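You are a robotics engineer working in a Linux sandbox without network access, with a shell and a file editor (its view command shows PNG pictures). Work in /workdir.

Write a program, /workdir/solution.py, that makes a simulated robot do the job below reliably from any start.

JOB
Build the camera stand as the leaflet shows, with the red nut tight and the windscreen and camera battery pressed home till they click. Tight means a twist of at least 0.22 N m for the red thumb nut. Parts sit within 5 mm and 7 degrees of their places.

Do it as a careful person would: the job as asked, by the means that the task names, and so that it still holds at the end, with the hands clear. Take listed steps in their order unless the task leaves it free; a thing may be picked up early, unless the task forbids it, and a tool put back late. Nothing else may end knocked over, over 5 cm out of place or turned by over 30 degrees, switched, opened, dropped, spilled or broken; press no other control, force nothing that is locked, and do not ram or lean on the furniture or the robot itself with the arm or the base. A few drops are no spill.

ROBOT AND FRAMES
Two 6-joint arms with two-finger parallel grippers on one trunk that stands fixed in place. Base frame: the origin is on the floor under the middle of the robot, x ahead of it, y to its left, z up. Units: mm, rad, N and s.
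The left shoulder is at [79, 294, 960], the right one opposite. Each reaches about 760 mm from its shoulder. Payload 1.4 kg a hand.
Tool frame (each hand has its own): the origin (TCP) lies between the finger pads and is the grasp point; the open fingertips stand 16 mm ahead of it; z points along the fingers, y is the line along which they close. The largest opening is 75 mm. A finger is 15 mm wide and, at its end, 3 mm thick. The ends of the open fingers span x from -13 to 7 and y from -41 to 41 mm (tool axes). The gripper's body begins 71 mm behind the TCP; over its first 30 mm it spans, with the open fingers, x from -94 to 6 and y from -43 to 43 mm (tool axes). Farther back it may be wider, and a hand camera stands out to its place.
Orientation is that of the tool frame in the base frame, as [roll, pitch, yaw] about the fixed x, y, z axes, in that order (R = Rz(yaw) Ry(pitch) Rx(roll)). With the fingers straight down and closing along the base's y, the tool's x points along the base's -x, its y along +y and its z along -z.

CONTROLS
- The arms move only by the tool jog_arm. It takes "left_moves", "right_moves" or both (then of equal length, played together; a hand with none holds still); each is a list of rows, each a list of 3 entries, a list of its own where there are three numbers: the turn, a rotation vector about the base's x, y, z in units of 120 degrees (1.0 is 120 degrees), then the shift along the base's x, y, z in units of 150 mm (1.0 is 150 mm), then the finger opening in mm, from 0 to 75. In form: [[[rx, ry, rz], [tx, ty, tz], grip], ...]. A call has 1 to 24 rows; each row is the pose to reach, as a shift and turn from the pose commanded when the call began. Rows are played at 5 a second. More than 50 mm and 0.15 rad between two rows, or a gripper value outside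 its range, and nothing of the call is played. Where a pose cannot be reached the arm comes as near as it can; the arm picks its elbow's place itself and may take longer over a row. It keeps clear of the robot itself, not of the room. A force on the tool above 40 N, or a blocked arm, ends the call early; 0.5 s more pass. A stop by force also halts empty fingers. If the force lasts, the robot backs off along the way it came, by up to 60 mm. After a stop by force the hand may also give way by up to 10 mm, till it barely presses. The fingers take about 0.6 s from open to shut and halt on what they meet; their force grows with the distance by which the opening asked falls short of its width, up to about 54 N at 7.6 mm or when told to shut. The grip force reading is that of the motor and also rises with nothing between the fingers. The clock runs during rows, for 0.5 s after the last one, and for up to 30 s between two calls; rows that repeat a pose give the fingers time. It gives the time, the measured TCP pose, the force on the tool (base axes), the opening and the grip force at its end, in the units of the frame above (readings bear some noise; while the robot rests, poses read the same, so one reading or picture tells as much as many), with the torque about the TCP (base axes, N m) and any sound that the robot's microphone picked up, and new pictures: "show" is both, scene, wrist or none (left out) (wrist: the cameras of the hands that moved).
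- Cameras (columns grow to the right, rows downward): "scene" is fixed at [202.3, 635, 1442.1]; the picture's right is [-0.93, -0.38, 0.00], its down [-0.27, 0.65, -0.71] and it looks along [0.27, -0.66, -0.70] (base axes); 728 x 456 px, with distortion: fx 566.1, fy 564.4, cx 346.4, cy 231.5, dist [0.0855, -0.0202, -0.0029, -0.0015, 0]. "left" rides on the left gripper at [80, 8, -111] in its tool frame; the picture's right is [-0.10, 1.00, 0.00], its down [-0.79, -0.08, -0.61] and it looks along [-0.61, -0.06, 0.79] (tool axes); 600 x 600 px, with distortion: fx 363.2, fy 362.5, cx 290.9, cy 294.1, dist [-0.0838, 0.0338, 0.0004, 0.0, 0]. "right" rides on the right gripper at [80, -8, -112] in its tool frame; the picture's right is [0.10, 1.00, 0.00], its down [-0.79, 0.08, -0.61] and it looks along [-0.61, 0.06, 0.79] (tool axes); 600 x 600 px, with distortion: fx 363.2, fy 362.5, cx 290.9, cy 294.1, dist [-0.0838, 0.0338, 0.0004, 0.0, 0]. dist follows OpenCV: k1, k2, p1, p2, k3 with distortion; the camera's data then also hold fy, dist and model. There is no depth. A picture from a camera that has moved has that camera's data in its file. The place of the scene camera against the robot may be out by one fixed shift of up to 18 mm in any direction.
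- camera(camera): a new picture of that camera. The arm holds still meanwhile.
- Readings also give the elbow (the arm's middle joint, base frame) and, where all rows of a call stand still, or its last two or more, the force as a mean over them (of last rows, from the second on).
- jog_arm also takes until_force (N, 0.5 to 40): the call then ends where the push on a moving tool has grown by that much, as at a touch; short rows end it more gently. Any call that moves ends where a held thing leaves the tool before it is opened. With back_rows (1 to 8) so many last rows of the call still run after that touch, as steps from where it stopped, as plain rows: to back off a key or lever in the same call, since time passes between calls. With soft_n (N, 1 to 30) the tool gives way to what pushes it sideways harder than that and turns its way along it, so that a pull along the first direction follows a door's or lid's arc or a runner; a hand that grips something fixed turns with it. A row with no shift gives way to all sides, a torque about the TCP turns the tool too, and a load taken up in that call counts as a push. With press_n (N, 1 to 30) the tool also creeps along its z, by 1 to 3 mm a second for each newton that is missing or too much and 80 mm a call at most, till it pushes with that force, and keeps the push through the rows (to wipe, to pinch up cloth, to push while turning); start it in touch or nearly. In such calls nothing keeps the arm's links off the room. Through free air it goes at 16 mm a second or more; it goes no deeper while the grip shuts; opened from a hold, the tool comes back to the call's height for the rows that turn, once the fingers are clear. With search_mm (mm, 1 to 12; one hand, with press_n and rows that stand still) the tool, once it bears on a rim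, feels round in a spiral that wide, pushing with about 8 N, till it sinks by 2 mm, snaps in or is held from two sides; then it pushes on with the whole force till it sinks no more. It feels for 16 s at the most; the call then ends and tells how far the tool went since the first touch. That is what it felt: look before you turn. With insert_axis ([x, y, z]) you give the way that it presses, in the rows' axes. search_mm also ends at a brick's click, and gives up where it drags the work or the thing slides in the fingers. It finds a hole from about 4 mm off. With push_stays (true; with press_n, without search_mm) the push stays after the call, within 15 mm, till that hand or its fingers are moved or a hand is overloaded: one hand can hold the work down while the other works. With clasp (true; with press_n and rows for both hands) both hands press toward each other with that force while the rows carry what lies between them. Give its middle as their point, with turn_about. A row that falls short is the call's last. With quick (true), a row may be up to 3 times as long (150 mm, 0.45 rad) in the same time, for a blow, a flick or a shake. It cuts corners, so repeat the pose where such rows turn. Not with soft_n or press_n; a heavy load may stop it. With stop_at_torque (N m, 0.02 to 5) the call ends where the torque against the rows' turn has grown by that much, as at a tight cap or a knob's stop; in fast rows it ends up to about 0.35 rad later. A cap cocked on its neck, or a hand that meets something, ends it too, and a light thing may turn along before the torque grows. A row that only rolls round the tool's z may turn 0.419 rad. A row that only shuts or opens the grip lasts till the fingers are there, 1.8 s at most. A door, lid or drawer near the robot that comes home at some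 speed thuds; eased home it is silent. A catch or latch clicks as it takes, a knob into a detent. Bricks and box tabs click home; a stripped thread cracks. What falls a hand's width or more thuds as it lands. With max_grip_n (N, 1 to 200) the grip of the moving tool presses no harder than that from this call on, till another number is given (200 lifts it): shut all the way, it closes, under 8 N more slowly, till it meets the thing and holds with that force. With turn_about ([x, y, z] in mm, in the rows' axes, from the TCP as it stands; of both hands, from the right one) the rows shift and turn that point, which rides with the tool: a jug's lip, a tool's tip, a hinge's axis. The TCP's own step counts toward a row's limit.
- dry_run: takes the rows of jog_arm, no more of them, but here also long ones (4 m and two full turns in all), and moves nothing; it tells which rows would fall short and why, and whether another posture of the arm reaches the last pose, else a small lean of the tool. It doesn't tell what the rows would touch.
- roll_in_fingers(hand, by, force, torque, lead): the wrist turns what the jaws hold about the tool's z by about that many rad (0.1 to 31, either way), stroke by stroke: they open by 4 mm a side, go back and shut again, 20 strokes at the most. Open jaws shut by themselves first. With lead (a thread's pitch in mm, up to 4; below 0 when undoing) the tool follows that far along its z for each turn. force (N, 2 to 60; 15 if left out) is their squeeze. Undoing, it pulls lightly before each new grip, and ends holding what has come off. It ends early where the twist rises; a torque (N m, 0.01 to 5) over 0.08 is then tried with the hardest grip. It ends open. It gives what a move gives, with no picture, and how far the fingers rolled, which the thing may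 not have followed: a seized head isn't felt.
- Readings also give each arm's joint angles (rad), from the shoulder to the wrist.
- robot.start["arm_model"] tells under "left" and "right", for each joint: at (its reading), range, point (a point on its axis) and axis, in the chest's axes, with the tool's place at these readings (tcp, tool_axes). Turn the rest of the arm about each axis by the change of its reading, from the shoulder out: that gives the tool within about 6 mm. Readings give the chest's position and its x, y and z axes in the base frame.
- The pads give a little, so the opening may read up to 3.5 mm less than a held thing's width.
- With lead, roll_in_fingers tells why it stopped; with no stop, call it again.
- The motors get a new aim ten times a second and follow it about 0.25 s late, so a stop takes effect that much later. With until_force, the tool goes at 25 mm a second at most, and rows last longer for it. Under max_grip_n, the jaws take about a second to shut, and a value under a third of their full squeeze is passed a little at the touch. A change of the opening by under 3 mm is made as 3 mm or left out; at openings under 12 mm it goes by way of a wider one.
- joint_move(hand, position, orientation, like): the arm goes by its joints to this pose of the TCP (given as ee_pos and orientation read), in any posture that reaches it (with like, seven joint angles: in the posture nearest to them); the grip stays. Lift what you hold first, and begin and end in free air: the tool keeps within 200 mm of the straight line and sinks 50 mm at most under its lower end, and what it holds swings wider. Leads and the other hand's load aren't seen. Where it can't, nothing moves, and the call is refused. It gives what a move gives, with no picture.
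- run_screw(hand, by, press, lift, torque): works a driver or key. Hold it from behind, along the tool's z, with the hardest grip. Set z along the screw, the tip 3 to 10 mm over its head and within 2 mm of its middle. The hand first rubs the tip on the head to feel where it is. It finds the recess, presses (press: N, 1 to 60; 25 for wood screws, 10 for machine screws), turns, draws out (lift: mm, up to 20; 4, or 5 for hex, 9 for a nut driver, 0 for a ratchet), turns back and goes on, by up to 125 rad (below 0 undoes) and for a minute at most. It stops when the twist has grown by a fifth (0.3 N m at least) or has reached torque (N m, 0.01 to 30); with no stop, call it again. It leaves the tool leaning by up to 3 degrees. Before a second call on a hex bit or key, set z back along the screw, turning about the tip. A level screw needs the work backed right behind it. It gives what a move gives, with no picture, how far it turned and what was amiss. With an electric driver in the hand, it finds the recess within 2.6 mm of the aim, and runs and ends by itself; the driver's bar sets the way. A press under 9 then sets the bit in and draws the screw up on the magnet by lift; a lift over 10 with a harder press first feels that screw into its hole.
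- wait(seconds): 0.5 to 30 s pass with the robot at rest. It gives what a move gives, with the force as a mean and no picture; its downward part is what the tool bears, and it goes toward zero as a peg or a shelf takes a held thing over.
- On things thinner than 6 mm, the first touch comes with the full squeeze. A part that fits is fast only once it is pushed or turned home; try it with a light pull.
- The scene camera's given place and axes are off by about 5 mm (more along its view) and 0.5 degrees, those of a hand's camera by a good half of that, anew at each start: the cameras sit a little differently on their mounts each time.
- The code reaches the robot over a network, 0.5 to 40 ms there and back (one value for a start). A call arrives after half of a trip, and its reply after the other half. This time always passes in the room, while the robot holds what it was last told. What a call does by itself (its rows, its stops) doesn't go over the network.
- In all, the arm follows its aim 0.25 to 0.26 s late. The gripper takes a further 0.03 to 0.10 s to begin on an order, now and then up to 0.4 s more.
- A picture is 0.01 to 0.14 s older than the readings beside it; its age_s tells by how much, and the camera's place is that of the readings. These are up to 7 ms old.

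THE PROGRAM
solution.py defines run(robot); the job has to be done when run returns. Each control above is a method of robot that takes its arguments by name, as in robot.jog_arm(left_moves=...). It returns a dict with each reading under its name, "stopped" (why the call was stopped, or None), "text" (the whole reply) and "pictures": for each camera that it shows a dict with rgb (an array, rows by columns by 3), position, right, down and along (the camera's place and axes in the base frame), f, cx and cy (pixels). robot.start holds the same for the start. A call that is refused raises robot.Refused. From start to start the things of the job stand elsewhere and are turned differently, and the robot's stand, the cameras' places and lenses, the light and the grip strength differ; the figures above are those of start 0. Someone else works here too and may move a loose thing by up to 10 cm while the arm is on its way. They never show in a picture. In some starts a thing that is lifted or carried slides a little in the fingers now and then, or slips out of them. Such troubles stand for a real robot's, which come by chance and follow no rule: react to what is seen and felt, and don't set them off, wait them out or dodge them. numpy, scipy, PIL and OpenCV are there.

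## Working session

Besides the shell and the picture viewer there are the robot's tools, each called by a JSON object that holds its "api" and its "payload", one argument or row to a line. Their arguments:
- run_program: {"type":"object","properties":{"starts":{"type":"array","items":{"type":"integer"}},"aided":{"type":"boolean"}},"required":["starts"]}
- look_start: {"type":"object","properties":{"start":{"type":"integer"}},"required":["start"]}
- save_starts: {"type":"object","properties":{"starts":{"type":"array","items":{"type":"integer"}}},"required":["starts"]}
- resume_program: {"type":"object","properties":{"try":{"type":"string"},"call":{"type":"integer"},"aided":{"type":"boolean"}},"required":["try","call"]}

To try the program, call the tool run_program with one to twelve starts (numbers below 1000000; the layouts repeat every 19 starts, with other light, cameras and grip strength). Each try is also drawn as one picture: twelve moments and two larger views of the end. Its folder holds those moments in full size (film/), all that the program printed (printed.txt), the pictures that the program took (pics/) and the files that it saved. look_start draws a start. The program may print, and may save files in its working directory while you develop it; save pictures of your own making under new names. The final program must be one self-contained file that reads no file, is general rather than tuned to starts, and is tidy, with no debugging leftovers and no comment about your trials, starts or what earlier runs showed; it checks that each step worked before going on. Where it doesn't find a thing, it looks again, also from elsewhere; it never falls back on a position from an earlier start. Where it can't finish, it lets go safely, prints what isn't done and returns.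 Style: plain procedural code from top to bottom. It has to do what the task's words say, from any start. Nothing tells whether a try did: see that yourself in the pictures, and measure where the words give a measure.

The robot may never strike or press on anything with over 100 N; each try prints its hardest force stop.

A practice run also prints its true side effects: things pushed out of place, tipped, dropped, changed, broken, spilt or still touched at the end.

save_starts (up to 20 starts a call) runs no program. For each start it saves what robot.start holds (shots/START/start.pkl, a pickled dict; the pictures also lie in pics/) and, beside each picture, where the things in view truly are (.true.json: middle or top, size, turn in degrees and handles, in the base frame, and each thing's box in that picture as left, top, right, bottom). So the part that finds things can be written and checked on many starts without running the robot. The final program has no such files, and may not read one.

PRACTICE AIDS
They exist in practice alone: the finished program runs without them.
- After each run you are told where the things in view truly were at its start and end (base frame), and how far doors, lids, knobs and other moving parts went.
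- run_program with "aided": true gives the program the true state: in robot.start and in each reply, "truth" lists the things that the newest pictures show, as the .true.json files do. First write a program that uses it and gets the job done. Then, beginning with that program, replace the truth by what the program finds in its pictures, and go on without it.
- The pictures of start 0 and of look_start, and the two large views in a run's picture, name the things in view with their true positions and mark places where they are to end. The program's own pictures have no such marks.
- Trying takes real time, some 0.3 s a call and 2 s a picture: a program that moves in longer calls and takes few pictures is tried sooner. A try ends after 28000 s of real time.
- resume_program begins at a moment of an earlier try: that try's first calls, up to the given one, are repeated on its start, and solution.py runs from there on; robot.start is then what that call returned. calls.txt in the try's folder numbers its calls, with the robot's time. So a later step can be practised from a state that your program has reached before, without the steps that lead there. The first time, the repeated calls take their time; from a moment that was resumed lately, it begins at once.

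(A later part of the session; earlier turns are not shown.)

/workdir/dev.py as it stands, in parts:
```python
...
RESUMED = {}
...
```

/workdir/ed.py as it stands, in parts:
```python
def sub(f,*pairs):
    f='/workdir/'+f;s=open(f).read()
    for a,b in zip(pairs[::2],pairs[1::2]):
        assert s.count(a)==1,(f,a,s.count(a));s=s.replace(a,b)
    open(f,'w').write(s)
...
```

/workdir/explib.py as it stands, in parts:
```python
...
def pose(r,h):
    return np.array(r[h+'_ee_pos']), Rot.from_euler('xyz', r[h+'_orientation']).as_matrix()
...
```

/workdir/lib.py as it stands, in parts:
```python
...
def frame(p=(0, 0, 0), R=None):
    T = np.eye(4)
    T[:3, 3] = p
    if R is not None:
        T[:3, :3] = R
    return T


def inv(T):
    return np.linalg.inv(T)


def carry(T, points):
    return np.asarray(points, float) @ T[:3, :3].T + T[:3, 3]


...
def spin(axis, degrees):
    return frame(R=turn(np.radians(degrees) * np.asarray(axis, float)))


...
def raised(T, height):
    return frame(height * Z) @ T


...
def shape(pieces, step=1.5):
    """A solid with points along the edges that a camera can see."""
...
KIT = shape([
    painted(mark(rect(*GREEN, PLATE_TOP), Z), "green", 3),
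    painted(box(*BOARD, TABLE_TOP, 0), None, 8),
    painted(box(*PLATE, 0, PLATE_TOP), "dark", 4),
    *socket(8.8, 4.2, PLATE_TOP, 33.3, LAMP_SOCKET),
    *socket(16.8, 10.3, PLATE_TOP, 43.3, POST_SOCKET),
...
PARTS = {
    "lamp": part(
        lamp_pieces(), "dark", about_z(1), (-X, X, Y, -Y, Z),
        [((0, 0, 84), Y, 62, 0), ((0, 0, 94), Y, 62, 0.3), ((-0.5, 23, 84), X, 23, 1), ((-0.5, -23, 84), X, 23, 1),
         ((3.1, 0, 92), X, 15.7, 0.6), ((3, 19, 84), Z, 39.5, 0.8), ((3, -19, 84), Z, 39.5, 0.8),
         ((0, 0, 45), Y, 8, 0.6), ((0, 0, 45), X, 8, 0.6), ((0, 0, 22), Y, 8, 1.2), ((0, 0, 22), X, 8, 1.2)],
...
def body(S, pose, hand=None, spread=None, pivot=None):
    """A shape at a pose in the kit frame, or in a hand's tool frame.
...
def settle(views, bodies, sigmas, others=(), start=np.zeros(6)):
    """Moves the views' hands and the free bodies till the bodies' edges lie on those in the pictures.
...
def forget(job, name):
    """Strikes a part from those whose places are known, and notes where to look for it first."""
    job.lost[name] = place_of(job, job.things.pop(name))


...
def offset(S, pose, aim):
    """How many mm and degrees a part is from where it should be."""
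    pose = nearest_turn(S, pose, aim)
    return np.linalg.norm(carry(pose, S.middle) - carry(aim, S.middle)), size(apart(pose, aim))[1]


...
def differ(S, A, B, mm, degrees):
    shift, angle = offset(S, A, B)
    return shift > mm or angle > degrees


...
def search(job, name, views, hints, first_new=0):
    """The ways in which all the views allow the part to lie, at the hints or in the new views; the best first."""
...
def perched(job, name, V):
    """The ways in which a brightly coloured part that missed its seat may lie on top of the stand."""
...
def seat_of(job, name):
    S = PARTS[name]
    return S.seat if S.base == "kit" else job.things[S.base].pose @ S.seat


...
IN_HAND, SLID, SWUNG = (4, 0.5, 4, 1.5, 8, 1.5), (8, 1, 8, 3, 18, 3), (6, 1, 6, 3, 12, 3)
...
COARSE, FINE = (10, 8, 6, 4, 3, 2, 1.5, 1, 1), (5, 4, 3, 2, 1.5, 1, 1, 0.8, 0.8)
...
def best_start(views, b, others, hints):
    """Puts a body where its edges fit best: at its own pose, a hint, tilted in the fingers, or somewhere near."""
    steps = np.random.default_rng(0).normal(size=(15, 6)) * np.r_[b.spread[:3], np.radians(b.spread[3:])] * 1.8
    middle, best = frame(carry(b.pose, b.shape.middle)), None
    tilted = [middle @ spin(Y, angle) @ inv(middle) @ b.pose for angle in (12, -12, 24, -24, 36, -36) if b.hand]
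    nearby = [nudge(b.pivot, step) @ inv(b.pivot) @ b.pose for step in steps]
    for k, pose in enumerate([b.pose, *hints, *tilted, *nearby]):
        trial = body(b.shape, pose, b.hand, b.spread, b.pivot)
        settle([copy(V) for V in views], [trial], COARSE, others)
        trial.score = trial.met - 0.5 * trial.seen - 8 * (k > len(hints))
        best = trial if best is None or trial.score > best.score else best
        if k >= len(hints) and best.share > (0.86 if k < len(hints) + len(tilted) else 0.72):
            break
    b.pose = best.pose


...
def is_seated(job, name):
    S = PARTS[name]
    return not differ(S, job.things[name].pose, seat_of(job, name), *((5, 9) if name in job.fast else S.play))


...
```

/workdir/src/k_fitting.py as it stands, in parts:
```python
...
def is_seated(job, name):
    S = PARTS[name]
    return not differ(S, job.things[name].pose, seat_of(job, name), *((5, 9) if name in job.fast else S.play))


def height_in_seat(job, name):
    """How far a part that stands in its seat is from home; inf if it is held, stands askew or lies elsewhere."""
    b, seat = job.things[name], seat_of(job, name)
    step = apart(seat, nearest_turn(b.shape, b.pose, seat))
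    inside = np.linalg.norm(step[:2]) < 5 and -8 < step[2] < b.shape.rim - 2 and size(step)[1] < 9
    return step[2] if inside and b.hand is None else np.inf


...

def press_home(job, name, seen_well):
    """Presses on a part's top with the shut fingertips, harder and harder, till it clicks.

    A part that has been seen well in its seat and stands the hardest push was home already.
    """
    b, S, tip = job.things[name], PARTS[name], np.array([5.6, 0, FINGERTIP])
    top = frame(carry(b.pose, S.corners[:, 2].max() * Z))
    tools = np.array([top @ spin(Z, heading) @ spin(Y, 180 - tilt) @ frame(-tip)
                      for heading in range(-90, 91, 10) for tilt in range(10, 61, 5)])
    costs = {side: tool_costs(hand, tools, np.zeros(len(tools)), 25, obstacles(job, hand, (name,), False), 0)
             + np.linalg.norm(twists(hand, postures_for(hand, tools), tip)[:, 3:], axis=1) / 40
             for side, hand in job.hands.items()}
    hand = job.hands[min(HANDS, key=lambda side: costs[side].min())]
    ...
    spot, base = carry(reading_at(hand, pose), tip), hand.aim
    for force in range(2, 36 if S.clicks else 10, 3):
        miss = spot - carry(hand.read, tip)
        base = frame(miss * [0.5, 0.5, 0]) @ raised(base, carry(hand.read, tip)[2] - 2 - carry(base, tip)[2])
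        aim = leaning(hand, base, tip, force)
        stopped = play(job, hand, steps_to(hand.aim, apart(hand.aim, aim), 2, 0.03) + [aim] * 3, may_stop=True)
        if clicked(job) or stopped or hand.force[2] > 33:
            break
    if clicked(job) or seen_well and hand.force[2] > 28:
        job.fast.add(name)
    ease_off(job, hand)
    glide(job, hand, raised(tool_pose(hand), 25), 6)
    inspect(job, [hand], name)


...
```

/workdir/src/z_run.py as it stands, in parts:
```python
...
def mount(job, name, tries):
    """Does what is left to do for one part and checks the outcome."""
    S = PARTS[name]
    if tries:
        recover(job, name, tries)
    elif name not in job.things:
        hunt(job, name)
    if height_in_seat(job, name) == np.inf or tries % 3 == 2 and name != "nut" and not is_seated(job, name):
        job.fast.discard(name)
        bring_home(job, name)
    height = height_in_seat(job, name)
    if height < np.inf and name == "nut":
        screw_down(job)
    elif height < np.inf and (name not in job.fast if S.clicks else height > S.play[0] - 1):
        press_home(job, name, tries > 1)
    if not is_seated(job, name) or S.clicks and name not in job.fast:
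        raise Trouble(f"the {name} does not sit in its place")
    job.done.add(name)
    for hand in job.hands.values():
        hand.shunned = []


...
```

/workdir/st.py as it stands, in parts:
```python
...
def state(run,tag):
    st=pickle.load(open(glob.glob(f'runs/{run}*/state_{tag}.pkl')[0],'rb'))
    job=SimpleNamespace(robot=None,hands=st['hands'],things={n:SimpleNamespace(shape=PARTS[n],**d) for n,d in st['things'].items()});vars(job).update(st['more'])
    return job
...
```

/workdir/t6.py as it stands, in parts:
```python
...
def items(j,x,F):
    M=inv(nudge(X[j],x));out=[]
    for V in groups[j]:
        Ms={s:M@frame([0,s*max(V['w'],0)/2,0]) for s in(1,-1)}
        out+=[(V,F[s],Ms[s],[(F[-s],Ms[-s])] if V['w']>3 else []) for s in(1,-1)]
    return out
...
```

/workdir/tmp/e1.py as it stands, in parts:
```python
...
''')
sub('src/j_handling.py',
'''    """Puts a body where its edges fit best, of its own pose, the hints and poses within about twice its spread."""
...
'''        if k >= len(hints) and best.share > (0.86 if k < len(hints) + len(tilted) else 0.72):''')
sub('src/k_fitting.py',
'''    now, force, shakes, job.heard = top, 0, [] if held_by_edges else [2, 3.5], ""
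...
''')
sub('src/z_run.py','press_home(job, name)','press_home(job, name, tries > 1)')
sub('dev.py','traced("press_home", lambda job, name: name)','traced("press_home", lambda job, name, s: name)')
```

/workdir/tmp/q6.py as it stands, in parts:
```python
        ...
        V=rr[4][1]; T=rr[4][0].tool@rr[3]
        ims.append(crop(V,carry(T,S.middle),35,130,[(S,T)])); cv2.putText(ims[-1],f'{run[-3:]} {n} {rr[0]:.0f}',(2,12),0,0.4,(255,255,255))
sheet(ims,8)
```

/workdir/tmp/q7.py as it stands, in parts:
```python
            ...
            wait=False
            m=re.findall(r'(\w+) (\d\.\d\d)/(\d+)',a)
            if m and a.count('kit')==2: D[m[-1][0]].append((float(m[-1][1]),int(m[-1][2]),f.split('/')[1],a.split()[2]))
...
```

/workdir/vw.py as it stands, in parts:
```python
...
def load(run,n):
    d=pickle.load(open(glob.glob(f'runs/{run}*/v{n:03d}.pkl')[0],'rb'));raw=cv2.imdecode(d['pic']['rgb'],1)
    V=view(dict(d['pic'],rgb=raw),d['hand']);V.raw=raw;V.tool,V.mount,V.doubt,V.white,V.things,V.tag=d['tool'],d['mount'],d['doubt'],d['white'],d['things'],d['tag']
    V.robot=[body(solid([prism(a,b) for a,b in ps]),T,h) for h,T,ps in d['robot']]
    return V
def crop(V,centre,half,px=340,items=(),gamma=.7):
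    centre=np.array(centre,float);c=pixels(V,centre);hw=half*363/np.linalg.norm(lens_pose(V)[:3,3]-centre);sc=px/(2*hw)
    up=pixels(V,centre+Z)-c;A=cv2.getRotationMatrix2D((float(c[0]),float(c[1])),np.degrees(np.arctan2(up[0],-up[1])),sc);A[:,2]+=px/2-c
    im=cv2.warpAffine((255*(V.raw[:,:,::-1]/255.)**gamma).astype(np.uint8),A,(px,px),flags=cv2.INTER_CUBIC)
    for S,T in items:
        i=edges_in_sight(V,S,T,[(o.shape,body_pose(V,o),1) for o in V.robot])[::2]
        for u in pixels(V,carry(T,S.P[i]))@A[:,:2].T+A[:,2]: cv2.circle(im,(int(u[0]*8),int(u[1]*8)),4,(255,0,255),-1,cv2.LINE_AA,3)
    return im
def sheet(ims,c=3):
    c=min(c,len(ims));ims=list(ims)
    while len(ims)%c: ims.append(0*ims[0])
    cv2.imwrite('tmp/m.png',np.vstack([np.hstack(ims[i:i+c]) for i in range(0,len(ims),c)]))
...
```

```bash
cd /workdir && cat > tmp/e2.py <<'E'
import sys; sys.path.insert(0,'.')
from ed import *
sub('src/z_run.py','''    if height_in_seat(job, name) == np.inf or tries % 3 == 2 and name != "nut" and not is_seated(job, name):
        job.fast.discard(name)
''','''    anew = height_in_seat(job, name) == np.inf or tries % 3 == 2 and name != "nut" and not is_seated(job, name)
    if anew:
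        job.fast.discard(name)
''','press_home(job, name, tries > 1)','press_home(job, name, not anew)')
sub('src/k_fitting.py','''def press_home(job, name, seen_well):
    """Presses on a part's top with the shut fingertips, harder and harder, till it clicks.

    A part that has been seen well in its seat and stands the hardest push was home already.
''','''def press_home(job, name, found_there):
    """Presses on a part's top with the shut fingertips, harder and harder, till it clicks.

    A part that a search has found in its seat, and that stands the hardest push, was home already.
''','seen_well and hand','found_there and hand')
E
python tmp/e2.py && python mk.py && python lint.py; cat mk.py; cat k9.py | head -40
cat > tmp/q8.py <<'E'
import sys,re; sys.path.insert(0,'.')
from vw import *
from st import state
job=state('051_start168','end')
S=PARTS['battery']; job.done.discard('battery'); job.fast.discard('battery')
forget(job,'battery')
views=[load('051_start168',n) for n in (123,121)]
seat=seat_of(job,'battery')
hints=[job.lost['battery']]+[raised(seat,h)@spin(a,l) for h in np.arange(0,S.rim+4,5) for a,l in ((X,0),(X,8),(X,-8),(Y,8),(Y,-8))]
ims=[]
import time
for vs in ([views[0]],[load('051_start168',122)],[views[1]],[load('051_start168',120),views[1]]):
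    t=time.time();P=perched(job,'battery',vs[-1])
    f=search(job,'battery',vs,hints+P,-1)
    print(len(P),[(round(b.score),round(b.share,2),round(b.match,2),b.borne,carry(b.pose,S.middle).round(),b.pose[2,:3].round(1)) for b in f[:3]],time.time()-t)
    if f: ims.append(crop(vs[-1],carry(f[0].pose,S.middle),45,260,[(S,f[0].pose)]))
sheet(ims,4)
E
python tmp/q8.py
```

```text
unused global run
attrs never read set()
no docstring []
"""python mk.py [stop=NAME] [from=RUN:NAME] [add=file]  -> solution.py (practice build) and lib.py"""
import sys,glob,base64,pickle
o=dict(a.split('=') for a in sys.argv[1:])
src=''.join(open(f).read() for f in sorted(glob.glob('src/*.py')));open('lib.py','w').write(src)
if 'final' in o: open('solution.py','w').write(src);sys.exit()
s=src+open('dev.py').read()
if 'stop' in o: s+=f'STOP_AFTER={o["stop"]!r}\n'
if 'from' in o:
    run,name=o['from'].split(':');f=glob.glob(f'runs/{run}*/state_{name}.pkl')[0];d=open(f,'rb').read()
    s+=f'STATE={base64.b64encode(d)!r}\nFROM={name!r}\n';print('resume',f.split('/')[1],'call',pickle.loads(d)['calls'])
if 'add' in o: s+=open(o['add']).read()
open('solution.py','w').write(s);compile(s,'solution.py','exec')
"""python k9.py RUN... : replay the first looks of each logged hunt (no hints but the holders)"""
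import os; os.environ['OMP_NUM_THREADS']=os.environ['OPENBLAS_NUM_THREADS']='1'
from vw import *
import re,time,importlib.util
cv2.setNumThreads(1)
sp=importlib.util.spec_from_file_location('old','tmp/lib_044.py');old=importlib.util.module_from_spec(sp);sp.loader.exec_module(old)
for run in sys.argv[1:]:
  for f in sorted(glob.glob(f'runs/{run}*/log.txt')):
    tag=f.split('/')[1];L=open(f).read().split('\n');seen=set()
    for i,l in enumerate(L):
        m=re.search(r'\] *hunt (\w+)',l)
        if not m or 'TROUBLE' in l: continue
        name,ns,last=m[1],[],None
        for k in L[i+1:]:
            a=re.search(r'look_at v(\d+)',k);b=re.search(r'adopt \w+ \[(.*?)\]',k)
            if a: ns.append(int(a[1]))
            elif b: last=np.array(b[1].split(),float)
            elif '>' not in k: break
        if not ns or (name,last is None) in seen: continue
        seen.add((name,last is None));out=''
        for lib_,extra in ((old,()),(sys.modules['lib'],(-1,))):
            views=[];res='none'
            for n in ns[:5]:
                V=load(tag,n);views.append(V);job=SimpleNamespace(hands={},things={m:body(lib_.PARTS[m],t[2]) for m,t in views[0].things.items() if m!=name})
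                F=lib_.search(job,name,views,holder_poses(PARTS[name]),*extra)
                if F:
                    p=carry(F[0].pose,PARTS[name].middle);res='%d:%s'%(len(views),'ok' if last is not None and np.linalg.norm(p-last)<8 else p.round());break
            out+=' | '+res
        print(tag,name,len(ns),last,out,flush=True)
22 [(164, np.float64(0.91), np.float64(0.95), True, array([-12.,   3., 225.]), array([-1., -0., -0.])), (95, np.float64(0.71), np.float64(0.97), False, array([  8.,  18., 206.]), array([-1.,  0.,  0.])), (87, np.float64(0.74), np.float64(0.99), True, array([-22.,   3., 212.]), array([ 0., -0.,  1.]))] 1.6030118465423584
23 [(169, np.float64(0.93), np.float64(0.97), True, array([-11.,   0., 223.]), array([-1., -0.,  0.])), (90, np.float64(0.61), np.float64(1.0), True, array([-20.,   1., 212.]), array([ 0., -0.,  1.]))] 1.5052201747894287
24 [(153, np.float64(0.98), np.float64(0.88), True, array([-10.,   1., 223.]), array([-1., -0.,  0.])), (106, np.float64(0.83), np.float64(0.89), False, array([ -7., -36., 207.]), array([-1., -0., -0.])), (70, np.float64(0.62), np.float64(0.89), True, array([-21.,   3., 213.]), array([ 0., -0.,  1.]))] 1.276228666305542
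24 [(187, np.float64(0.98), np.float64(0.83), True, array([-10.,   1., 223.]), array([-1., -0.,  0.])), (109, np.float64(0.77), np.float64(0.84), True, array([-21.,   1., 212.]), array([ 0., -0.,  1.]))] 1.9417836666107178
```

View /workdir/tmp/m.png

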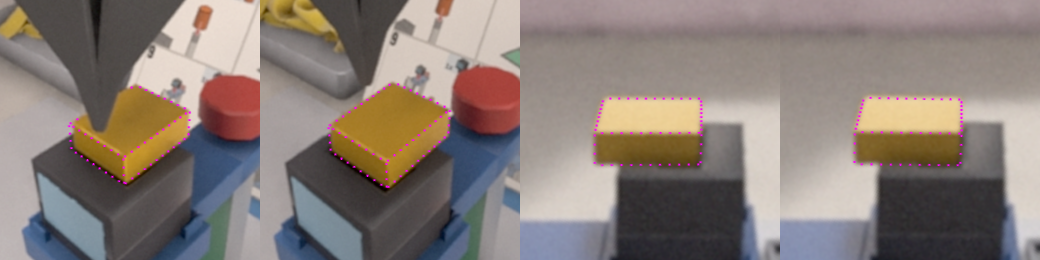

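```bash
cd /workdir && cat > redo.py <<'E'

_build = build
def build(job):
    job.done.discard("battery"); job.fast.discard("battery"); job.heard = ""; RESUMED["battery"] = 1
    _build(job)
E
python mk.py from=051_start168:end add=redo.py; ls runs | tail -3
```

```text
resume 051_start168 call 422
051_start175
051_start176
051_start177
```

{"api": "resume_program", "payload": {
  "try": "051_start168",
  "call": 422
}}

```text
start 168: the program ran to its end; ended at 1142 s after 64 calls; force stops 0; side effects: none; picture: runs/052_start168/film.png
truly, at the start (base frame, mm): silver post middle [553.0, 175.0, 839.0], turned -90.0 degrees; blue camera arm middle [547.0, 284.0, 755.0], turned 97.0 degrees; black camera middle [292.0, 21.0, 774.0], turned -178.0 degrees; small lamp middle [581.0, -177.0, 757.0], turned -176.0 degrees; white diffuser middle [478.0, -255.0, 770.0], turned -90.0 degrees; silver microphone middle [568.0, -270.0, 789.0], turned -90.0 degrees; red thumb nut middle [417.0, 138.0, 756.0], turned -88.0 degrees; yellow camera battery middle [426.0, -234.0, 751.0], turned -35.0 degrees; orange windscreen middle [401.0, -142.0, 759.0], turned -19.0 degrees
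truly, at the end (base frame, mm): silver post middle [509.0, 1.0, 847.0], turned -90.0 degrees; blue camera arm middle [463.0, 3.0, 923.0], turned -91.0 degrees; black camera middle [427.0, 4.0, 934.0], turned -91.0 degrees; small lamp middle [510.0, 76.0, 805.0], turned -91.0 degrees; white diffuser middle [503.0, 76.0, 845.0], turned -91.0 degrees; silver microphone middle [510.0, -76.0, 797.0], turned -91.0 degrees; red thumb nut middle [508.0, 3.0, 939.0], turned -105.0 degrees; yellow camera battery middle [427.0, 5.0, 960.0], turned 89.0 degrees; orange windscreen middle [510.0, -76.0, 836.0], turned -180.0 degrees
The camera stand is built.
```

```bash
cd /workdir && cut -c1-170 runs/052_start168/log.txt | grep -v lean | head -50; cat > tmp/q9.py <<'E'
import os; os.environ['OMP_NUM_THREADS']=os.environ['OPENBLAS_NUM_THREADS']='1'
import sys,re,importlib.util; sys.path.insert(0,'.')
from vw import *
cv2.setNumThreads(1)
open('tmp/lib_051.py','w').write(''.join(open(f).read() for f in sorted(glob.glob('tmp/src_051/*.py'))))
sp=importlib.util.spec_from_file_location('old','tmp/lib_051.py');old=importlib.util.module_from_spec(sp);sp.loader.exec_module(old)
ims=[];N=0
for f in sorted(glob.glob(f'runs/{sys.argv[1]}*/log.txt')):
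    run=f.split('/')[1]
    for a in open(f):
        if not re.search(r'\] o\d\d\d ',a): continue
        n=int(a.split()[2][1:]); k=a.count('kit'); name=re.findall(r'(\w+) (\d\.\d\d)/(\d+)',a)[-1][0]
        views=[load(run,m) for m in range(n-k+1,n+1)]
        th=views[0].things; h,p,T=th[name]
        if h not in [V.hand for V in views] or name=='windscreen': continue
        S=PARTS[name]; N+=1
        others=[body(KIT,np.eye(4))]+[body(PARTS[m],t[2]) for m,t in th.items() if m!=name]
        res=[]
        for fn in (old.best_start,best_start):
            b=body(S,p,h,IN_HAND,np.eye(4)); fn(views,b,others,[]); vs=[copy(V) for V in views]; settle(vs,[b],FINE,others); res.append((b,vs))
        if differ(S,res[0][0].pose,res[1][0].pose,1.5,3):
            print(run,n,k,name,*['%.2f/%d'%(b.share,b.seen) for b,_ in res],np.round(offset(S,res[0][0].pose,res[1][0].pose),1),flush=True)
            for b,vs in res:
                T=next(V for V in vs if V.hand==h).tool@b.pose
                ims.append(crop(vs[-1],carry(T,S.middle),min(S.radius+12,70),170,[(S,T)])); cv2.putText(ims[-1],f'{run[-3:]} {n}',(2,12),0,0.4,(255,255,255))
print(N)
if ims: sheet(ims[:36],6); os.rename('tmp/m.png',f'tmp/m{sys.argv[1]}.png')
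E
(python tmp/q9.py 051 > tmp/a.txt 2>&1 &) ; python tmp/q9.py 049 > tmp/b.txt 2>&1; sleep 20; cat tmp/a.txt tmp/b.txt
```

```text
[422 0s] STATE battery 422
[426 988s]    > jog_arm right {} F [-2.1, 1.1, -1.1] T [-0.03, -0.04, 0.01] w 9.9 0.0 | ['right hand out of reach, approached as far as the arm can: row 5 (row 5: joint 4
[426 988s] hunt battery
[428 993s]   look_at v124 right [-20.6   4.4 214.5] kit 0.81
[428 993s]   adopt battery [ -9.8   5.7 222.6] up [-1.  0.  0.] 0.99 0.98 102 [180, 127, 104]
[431 1001s]   look_at v125 right [ -7.4   9.4 223.4] kit 0.91
[431 1001s]   adopt battery [-10.6   4.2 223.6] up [-1. -0.  0.] 0.98 0.99 219 [326, 220, 159]
[431 1001s] make_sure battery [326, 220, 159, 108] [] calls 0 changed False
[432 1019s] take battery left w25.0 slant[0. 0. 0.]0 p[-17.6   4.4 230.8] tilt76 az-1 grasp [7.3 0.  9.7] [-0.3  0.   1. ]
[434 1024s] o126 l kit0.00 (-0.3 -0.6 0.1|-0.0 -0.0 -0.1) battery 1.00/28 (0.1 0.1 -0.1|-0.1 -0.0 -1.1)
[440 1032s] o127 l kit0.00 (0.0 0.0 0.0|0.0 0.0 0.0) battery 0.94/103 (0.0 0.0 -0.0|-0.1 -0.0 -0.1)
[440 1032s] set_down [-10. 240.  33.]
[443 1057s] o128 l kit0.91 (-0.5 -1.0 3.0|0.2 -0.3 -0.0) battery 0.94/104 (0.1 -0.0 -0.1|0.0 -0.1 0.1)
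[445 1060s] let_go F [-3.5 -0.8  5.8] slack (1.7 1.1 -4.3|0.2 -0.5 -0.6)
[447 1063s] make_sure battery [] [] calls 0 changed False
[447 1063s] take battery left w25.0 slant[0. 0. 0.]0 p[-10. 249.  36.] tilt45 az-90 grasp [ 9.  0. 36.] [-0.7  0.  -0.7]
[450 1075s] o129 l kit0.72 (0.8 -1.1 -1.2|0.4 0.3 0.2) battery 1.00/101 (0.0 -0.3 -0.1|-0.2 -0.0 -0.2)
[455 1082s] o130 l kit0.72 (0.1 1.4 -1.2|0.1 0.1 0.3) battery 0.86/77 (-0.5 -0.1 0.6|-0.0 0.9 0.2)
[455 1082s] put_in battery p[-28.7   5.4 233.4] tilt43 az-5
[459 1094s] o132 l kit0.89 (-0.8 -0.7 -0.8|0.1 0.1 -0.2) r kit0.82 (0.4 -1.0 -0.6|-0.1 0.1 -0.2) camera 0.86/562 (0.4 0.3 -0.0|0.3 -0.3 0.1) battery 0.84/117 (-1.2 -0.1 1
[459 1094s] misfit 24 (1.0 0.2 -10.4|0.6 -8.0 0.4) F [ 3.5 -3.8  1.5]
[462 1102s] home_in 3 (0.3 -0.5 -1.7|-0.1 0.1 0.1)
[464 1102s] o134 l kit0.96 (0.4 0.8 0.2|0.0 -0.1 0.2) r kit0.81 (0.3 -0.9 0.0|0.0 0.1 -0.1) camera 0.84/532 (0.0 0.0 -0.1|0.1 0.1 0.1) battery 0.83/137 (0.0 -0.1 0.4|-0.2
[464 1102s] misfit 24 (0.3 -1.6 -1.9|1.1 1.0 -0.9) F [ 0.7 -1.4  2.8]
[467 1110s] home_in 3 (-0.2 -0.5 1.8|-0.2 -0.0 -0.1)
[469 1110s] o136 l kit0.93 (-0.8 -0.5 -0.1|-0.0 0.1 -0.1) r kit0.84 (0.2 -0.7 -0.1|0.0 0.1 -0.1) camera 0.83/458 (-0.0 -0.1 -0.1|-0.0 0.1 0.0) battery 0.86/140 (0.5 -0.3 
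[469 1110s] misfit 24 (-0.0 -1.0 1.9|-0.4 1.5 -1.3) F [ 1.9 -2.7  1. ]
[479 1127s]    > jog_arm left {} F [-0.4, 1.3, 8.9] T [-0.1, -0.18, 0.03] w 24.4 49.8 | ['heard: snap']
[480 1129s] sink 11 reached -4.0 (-1.6 0.1 -0.4|0.3 -1.2 1.2) F [ 4.5 -5.3  3.7]
[480 1129s] let_go F [ 4.5 -5.3  3.7] slack (-2.4 0.3 -3.7|0.3 0.9 -0.5)
[484 1132s] o138 l kit0.82 (0.4 -0.1 -0.4|0.0 0.0 0.1) r kit0.82 (0.2 -0.3 0.0|0.1 0.0 -0.1) camera 0.85/440 (-0.0 0.3 -0.0|0.0 0.0 0.1) battery 0.96/113 (0.3 0.2 -0.0|0.
[484 1132s] DONE battery offset 0.7 mm 2.3 deg
[486 1142s] STATE end 486
[486 1142s] END real 111 s
051_start166 32 1 microphone 0.95/134 0.85/144 [4.9 4.3]
051_start167 54 1 microphone 0.76/143 0.89/151 [2.8 3. ]
051_start167 128 1 battery 0.93/89 0.92/89 [2.6 0.6]
051_start168 113 2 battery 0.70/120 0.84/170 [ 2.2 15.1]
051_start168 115 2 battery 0.66/125 0.82/171 [ 1.7 17.7]
051_start168 117 2 battery 0.62/110 0.89/157 [ 1.  21.3]
051_start168 119 2 battery 0.77/48 0.90/71 [ 2.2 15.2]
051_start170 26 2 diffuser 0.78/207 0.87/202 [2.3 9.7]
051_start170 112 1 battery 0.83/87 0.97/87 [2.6 6.8]
051_start171 30 2 diffuser 0.93/88 0.98/92 [2.9 0.4]
051_start172 30 2 diffuser 0.74/215 0.80/252 [0.4 3.3]
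051_start172 110 2 battery 0.72/174 0.93/176 [2.3 5.7]
051_start174 63 2 post 0.65/355 0.61/332 [1.2 3.4]
051_start174 112 1 battery 0.75/88 0.96/72 [ 1.2 11.1]
051_start174 120 2 battery 0.82/162 0.87/165 [0.7 4.6]
051_start174 122 2 battery 0.84/158 0.87/164 [0.6 4. ]
051_start175 114 1 battery 0.84/58 0.85/73 [ 7.9 19.3]
051_start177 112 2 battery 0.83/178 0.90/175 [1.  3.2]
462
049_start143 111 1 battery 0.88/89 0.97/89 [2.3 6.3]
049_start144 98 1 camera 0.77/140 0.82/220 [2.4 6.3]
049_start146 65 2 post 0.73/276 0.71/343 [11.2  2.6]
049_start146 98 2 camera 0.47/338 0.45/515 [18.2 23.2]
049_start150 37 2 microphone 0.72/223 0.78/233 [0.4 3.3]
049_start150 67 2 post 0.89/388 0.86/397 [4.9 0.2]
049_start153 12 1 lamp 0.68/495 0.78/493 [2.6 6.6]
450
```

View /workdir/tmp/m051.png

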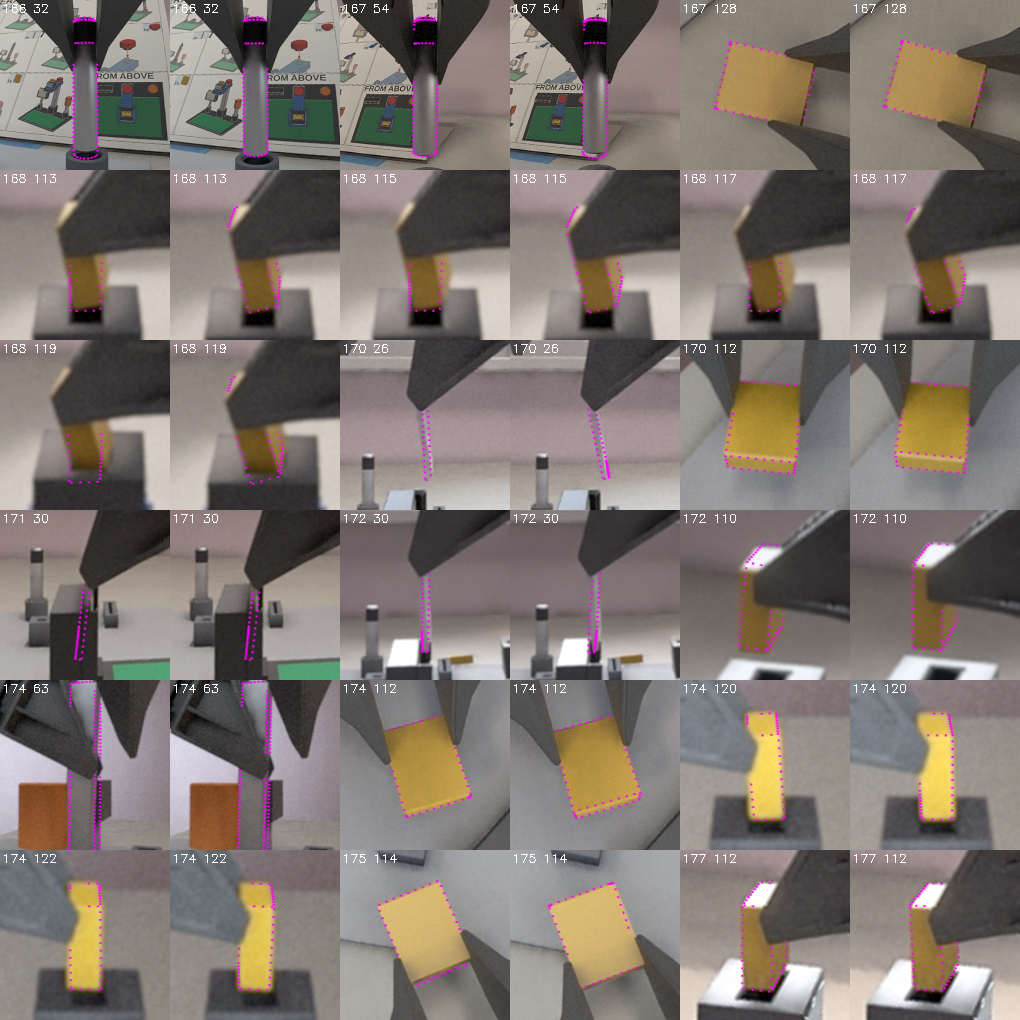

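View /workdir/tmp/m049.png

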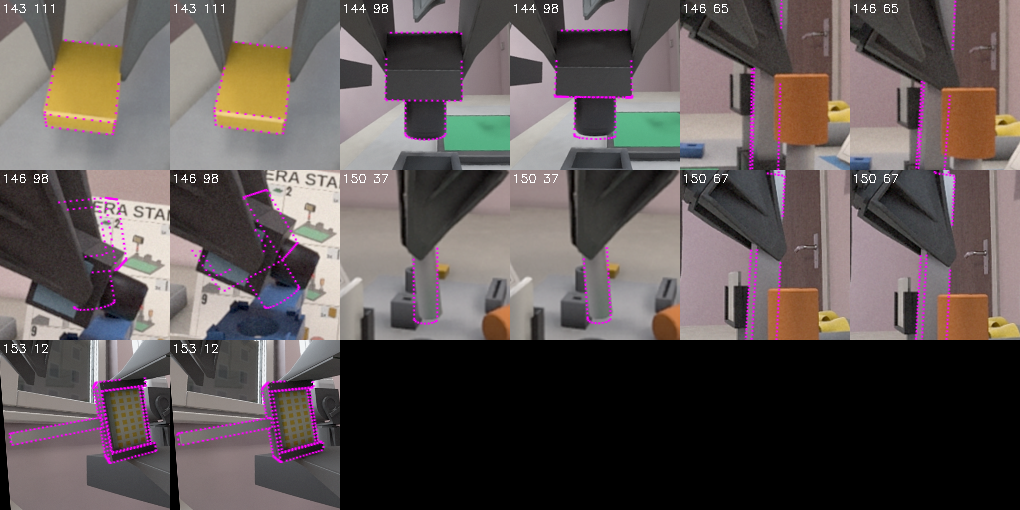

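```bash
cd /workdir && cat > tmp/e3.py <<'E'
import sys; sys.path.insert(0,'.')
from ed import *
sub('src/j_handling.py','''    middle, best = frame(carry(b.pose, b.shape.middle)), None
    tilted = [middle @ spin(Y, angle) @ inv(middle) @ b.pose for angle in (12, -12, 24, -24, 36, -36) if b.hand]
''','''    middle, best = frame(carry(b.pose, b.shape.middle)), None
    angles = (12, -12, 24, -24, 36, -36) if b.hand and b.shape.radius < 39 else ()
    tilted = [middle @ spin(Y, angle) @ inv(middle) @ b.pose for angle in angles]
''','''tilted in the fingers, or somewhere near."""''','''somewhere near or, if small and held, tilted."""''')
sub('src/k_fitting.py','*((5, 9) if name in job.fast','*((6.5, 9) if name in job.fast')
E
python tmp/e3.py && python mk.py && python lint.py; python -c "
from lib import *
print({n:round(S.radius,1) for n,S in PARTS.items()})"; rm -rf tmp/src_053; cp -r src tmp/src_053
```

```text
unused global run
attrs never read set()
no docstring []
{'lamp': np.float64(61.5), 'diffuser': np.float64(37.5), 'microphone': np.float64(45.7), 'windscreen': np.float64(24.2), 'post': np.float64(95.1), 'arm': np.float64(67.1), 'nut': np.float64(19.9), 'camera': np.float64(40.5), 'battery': np.float64(21.4)}
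```

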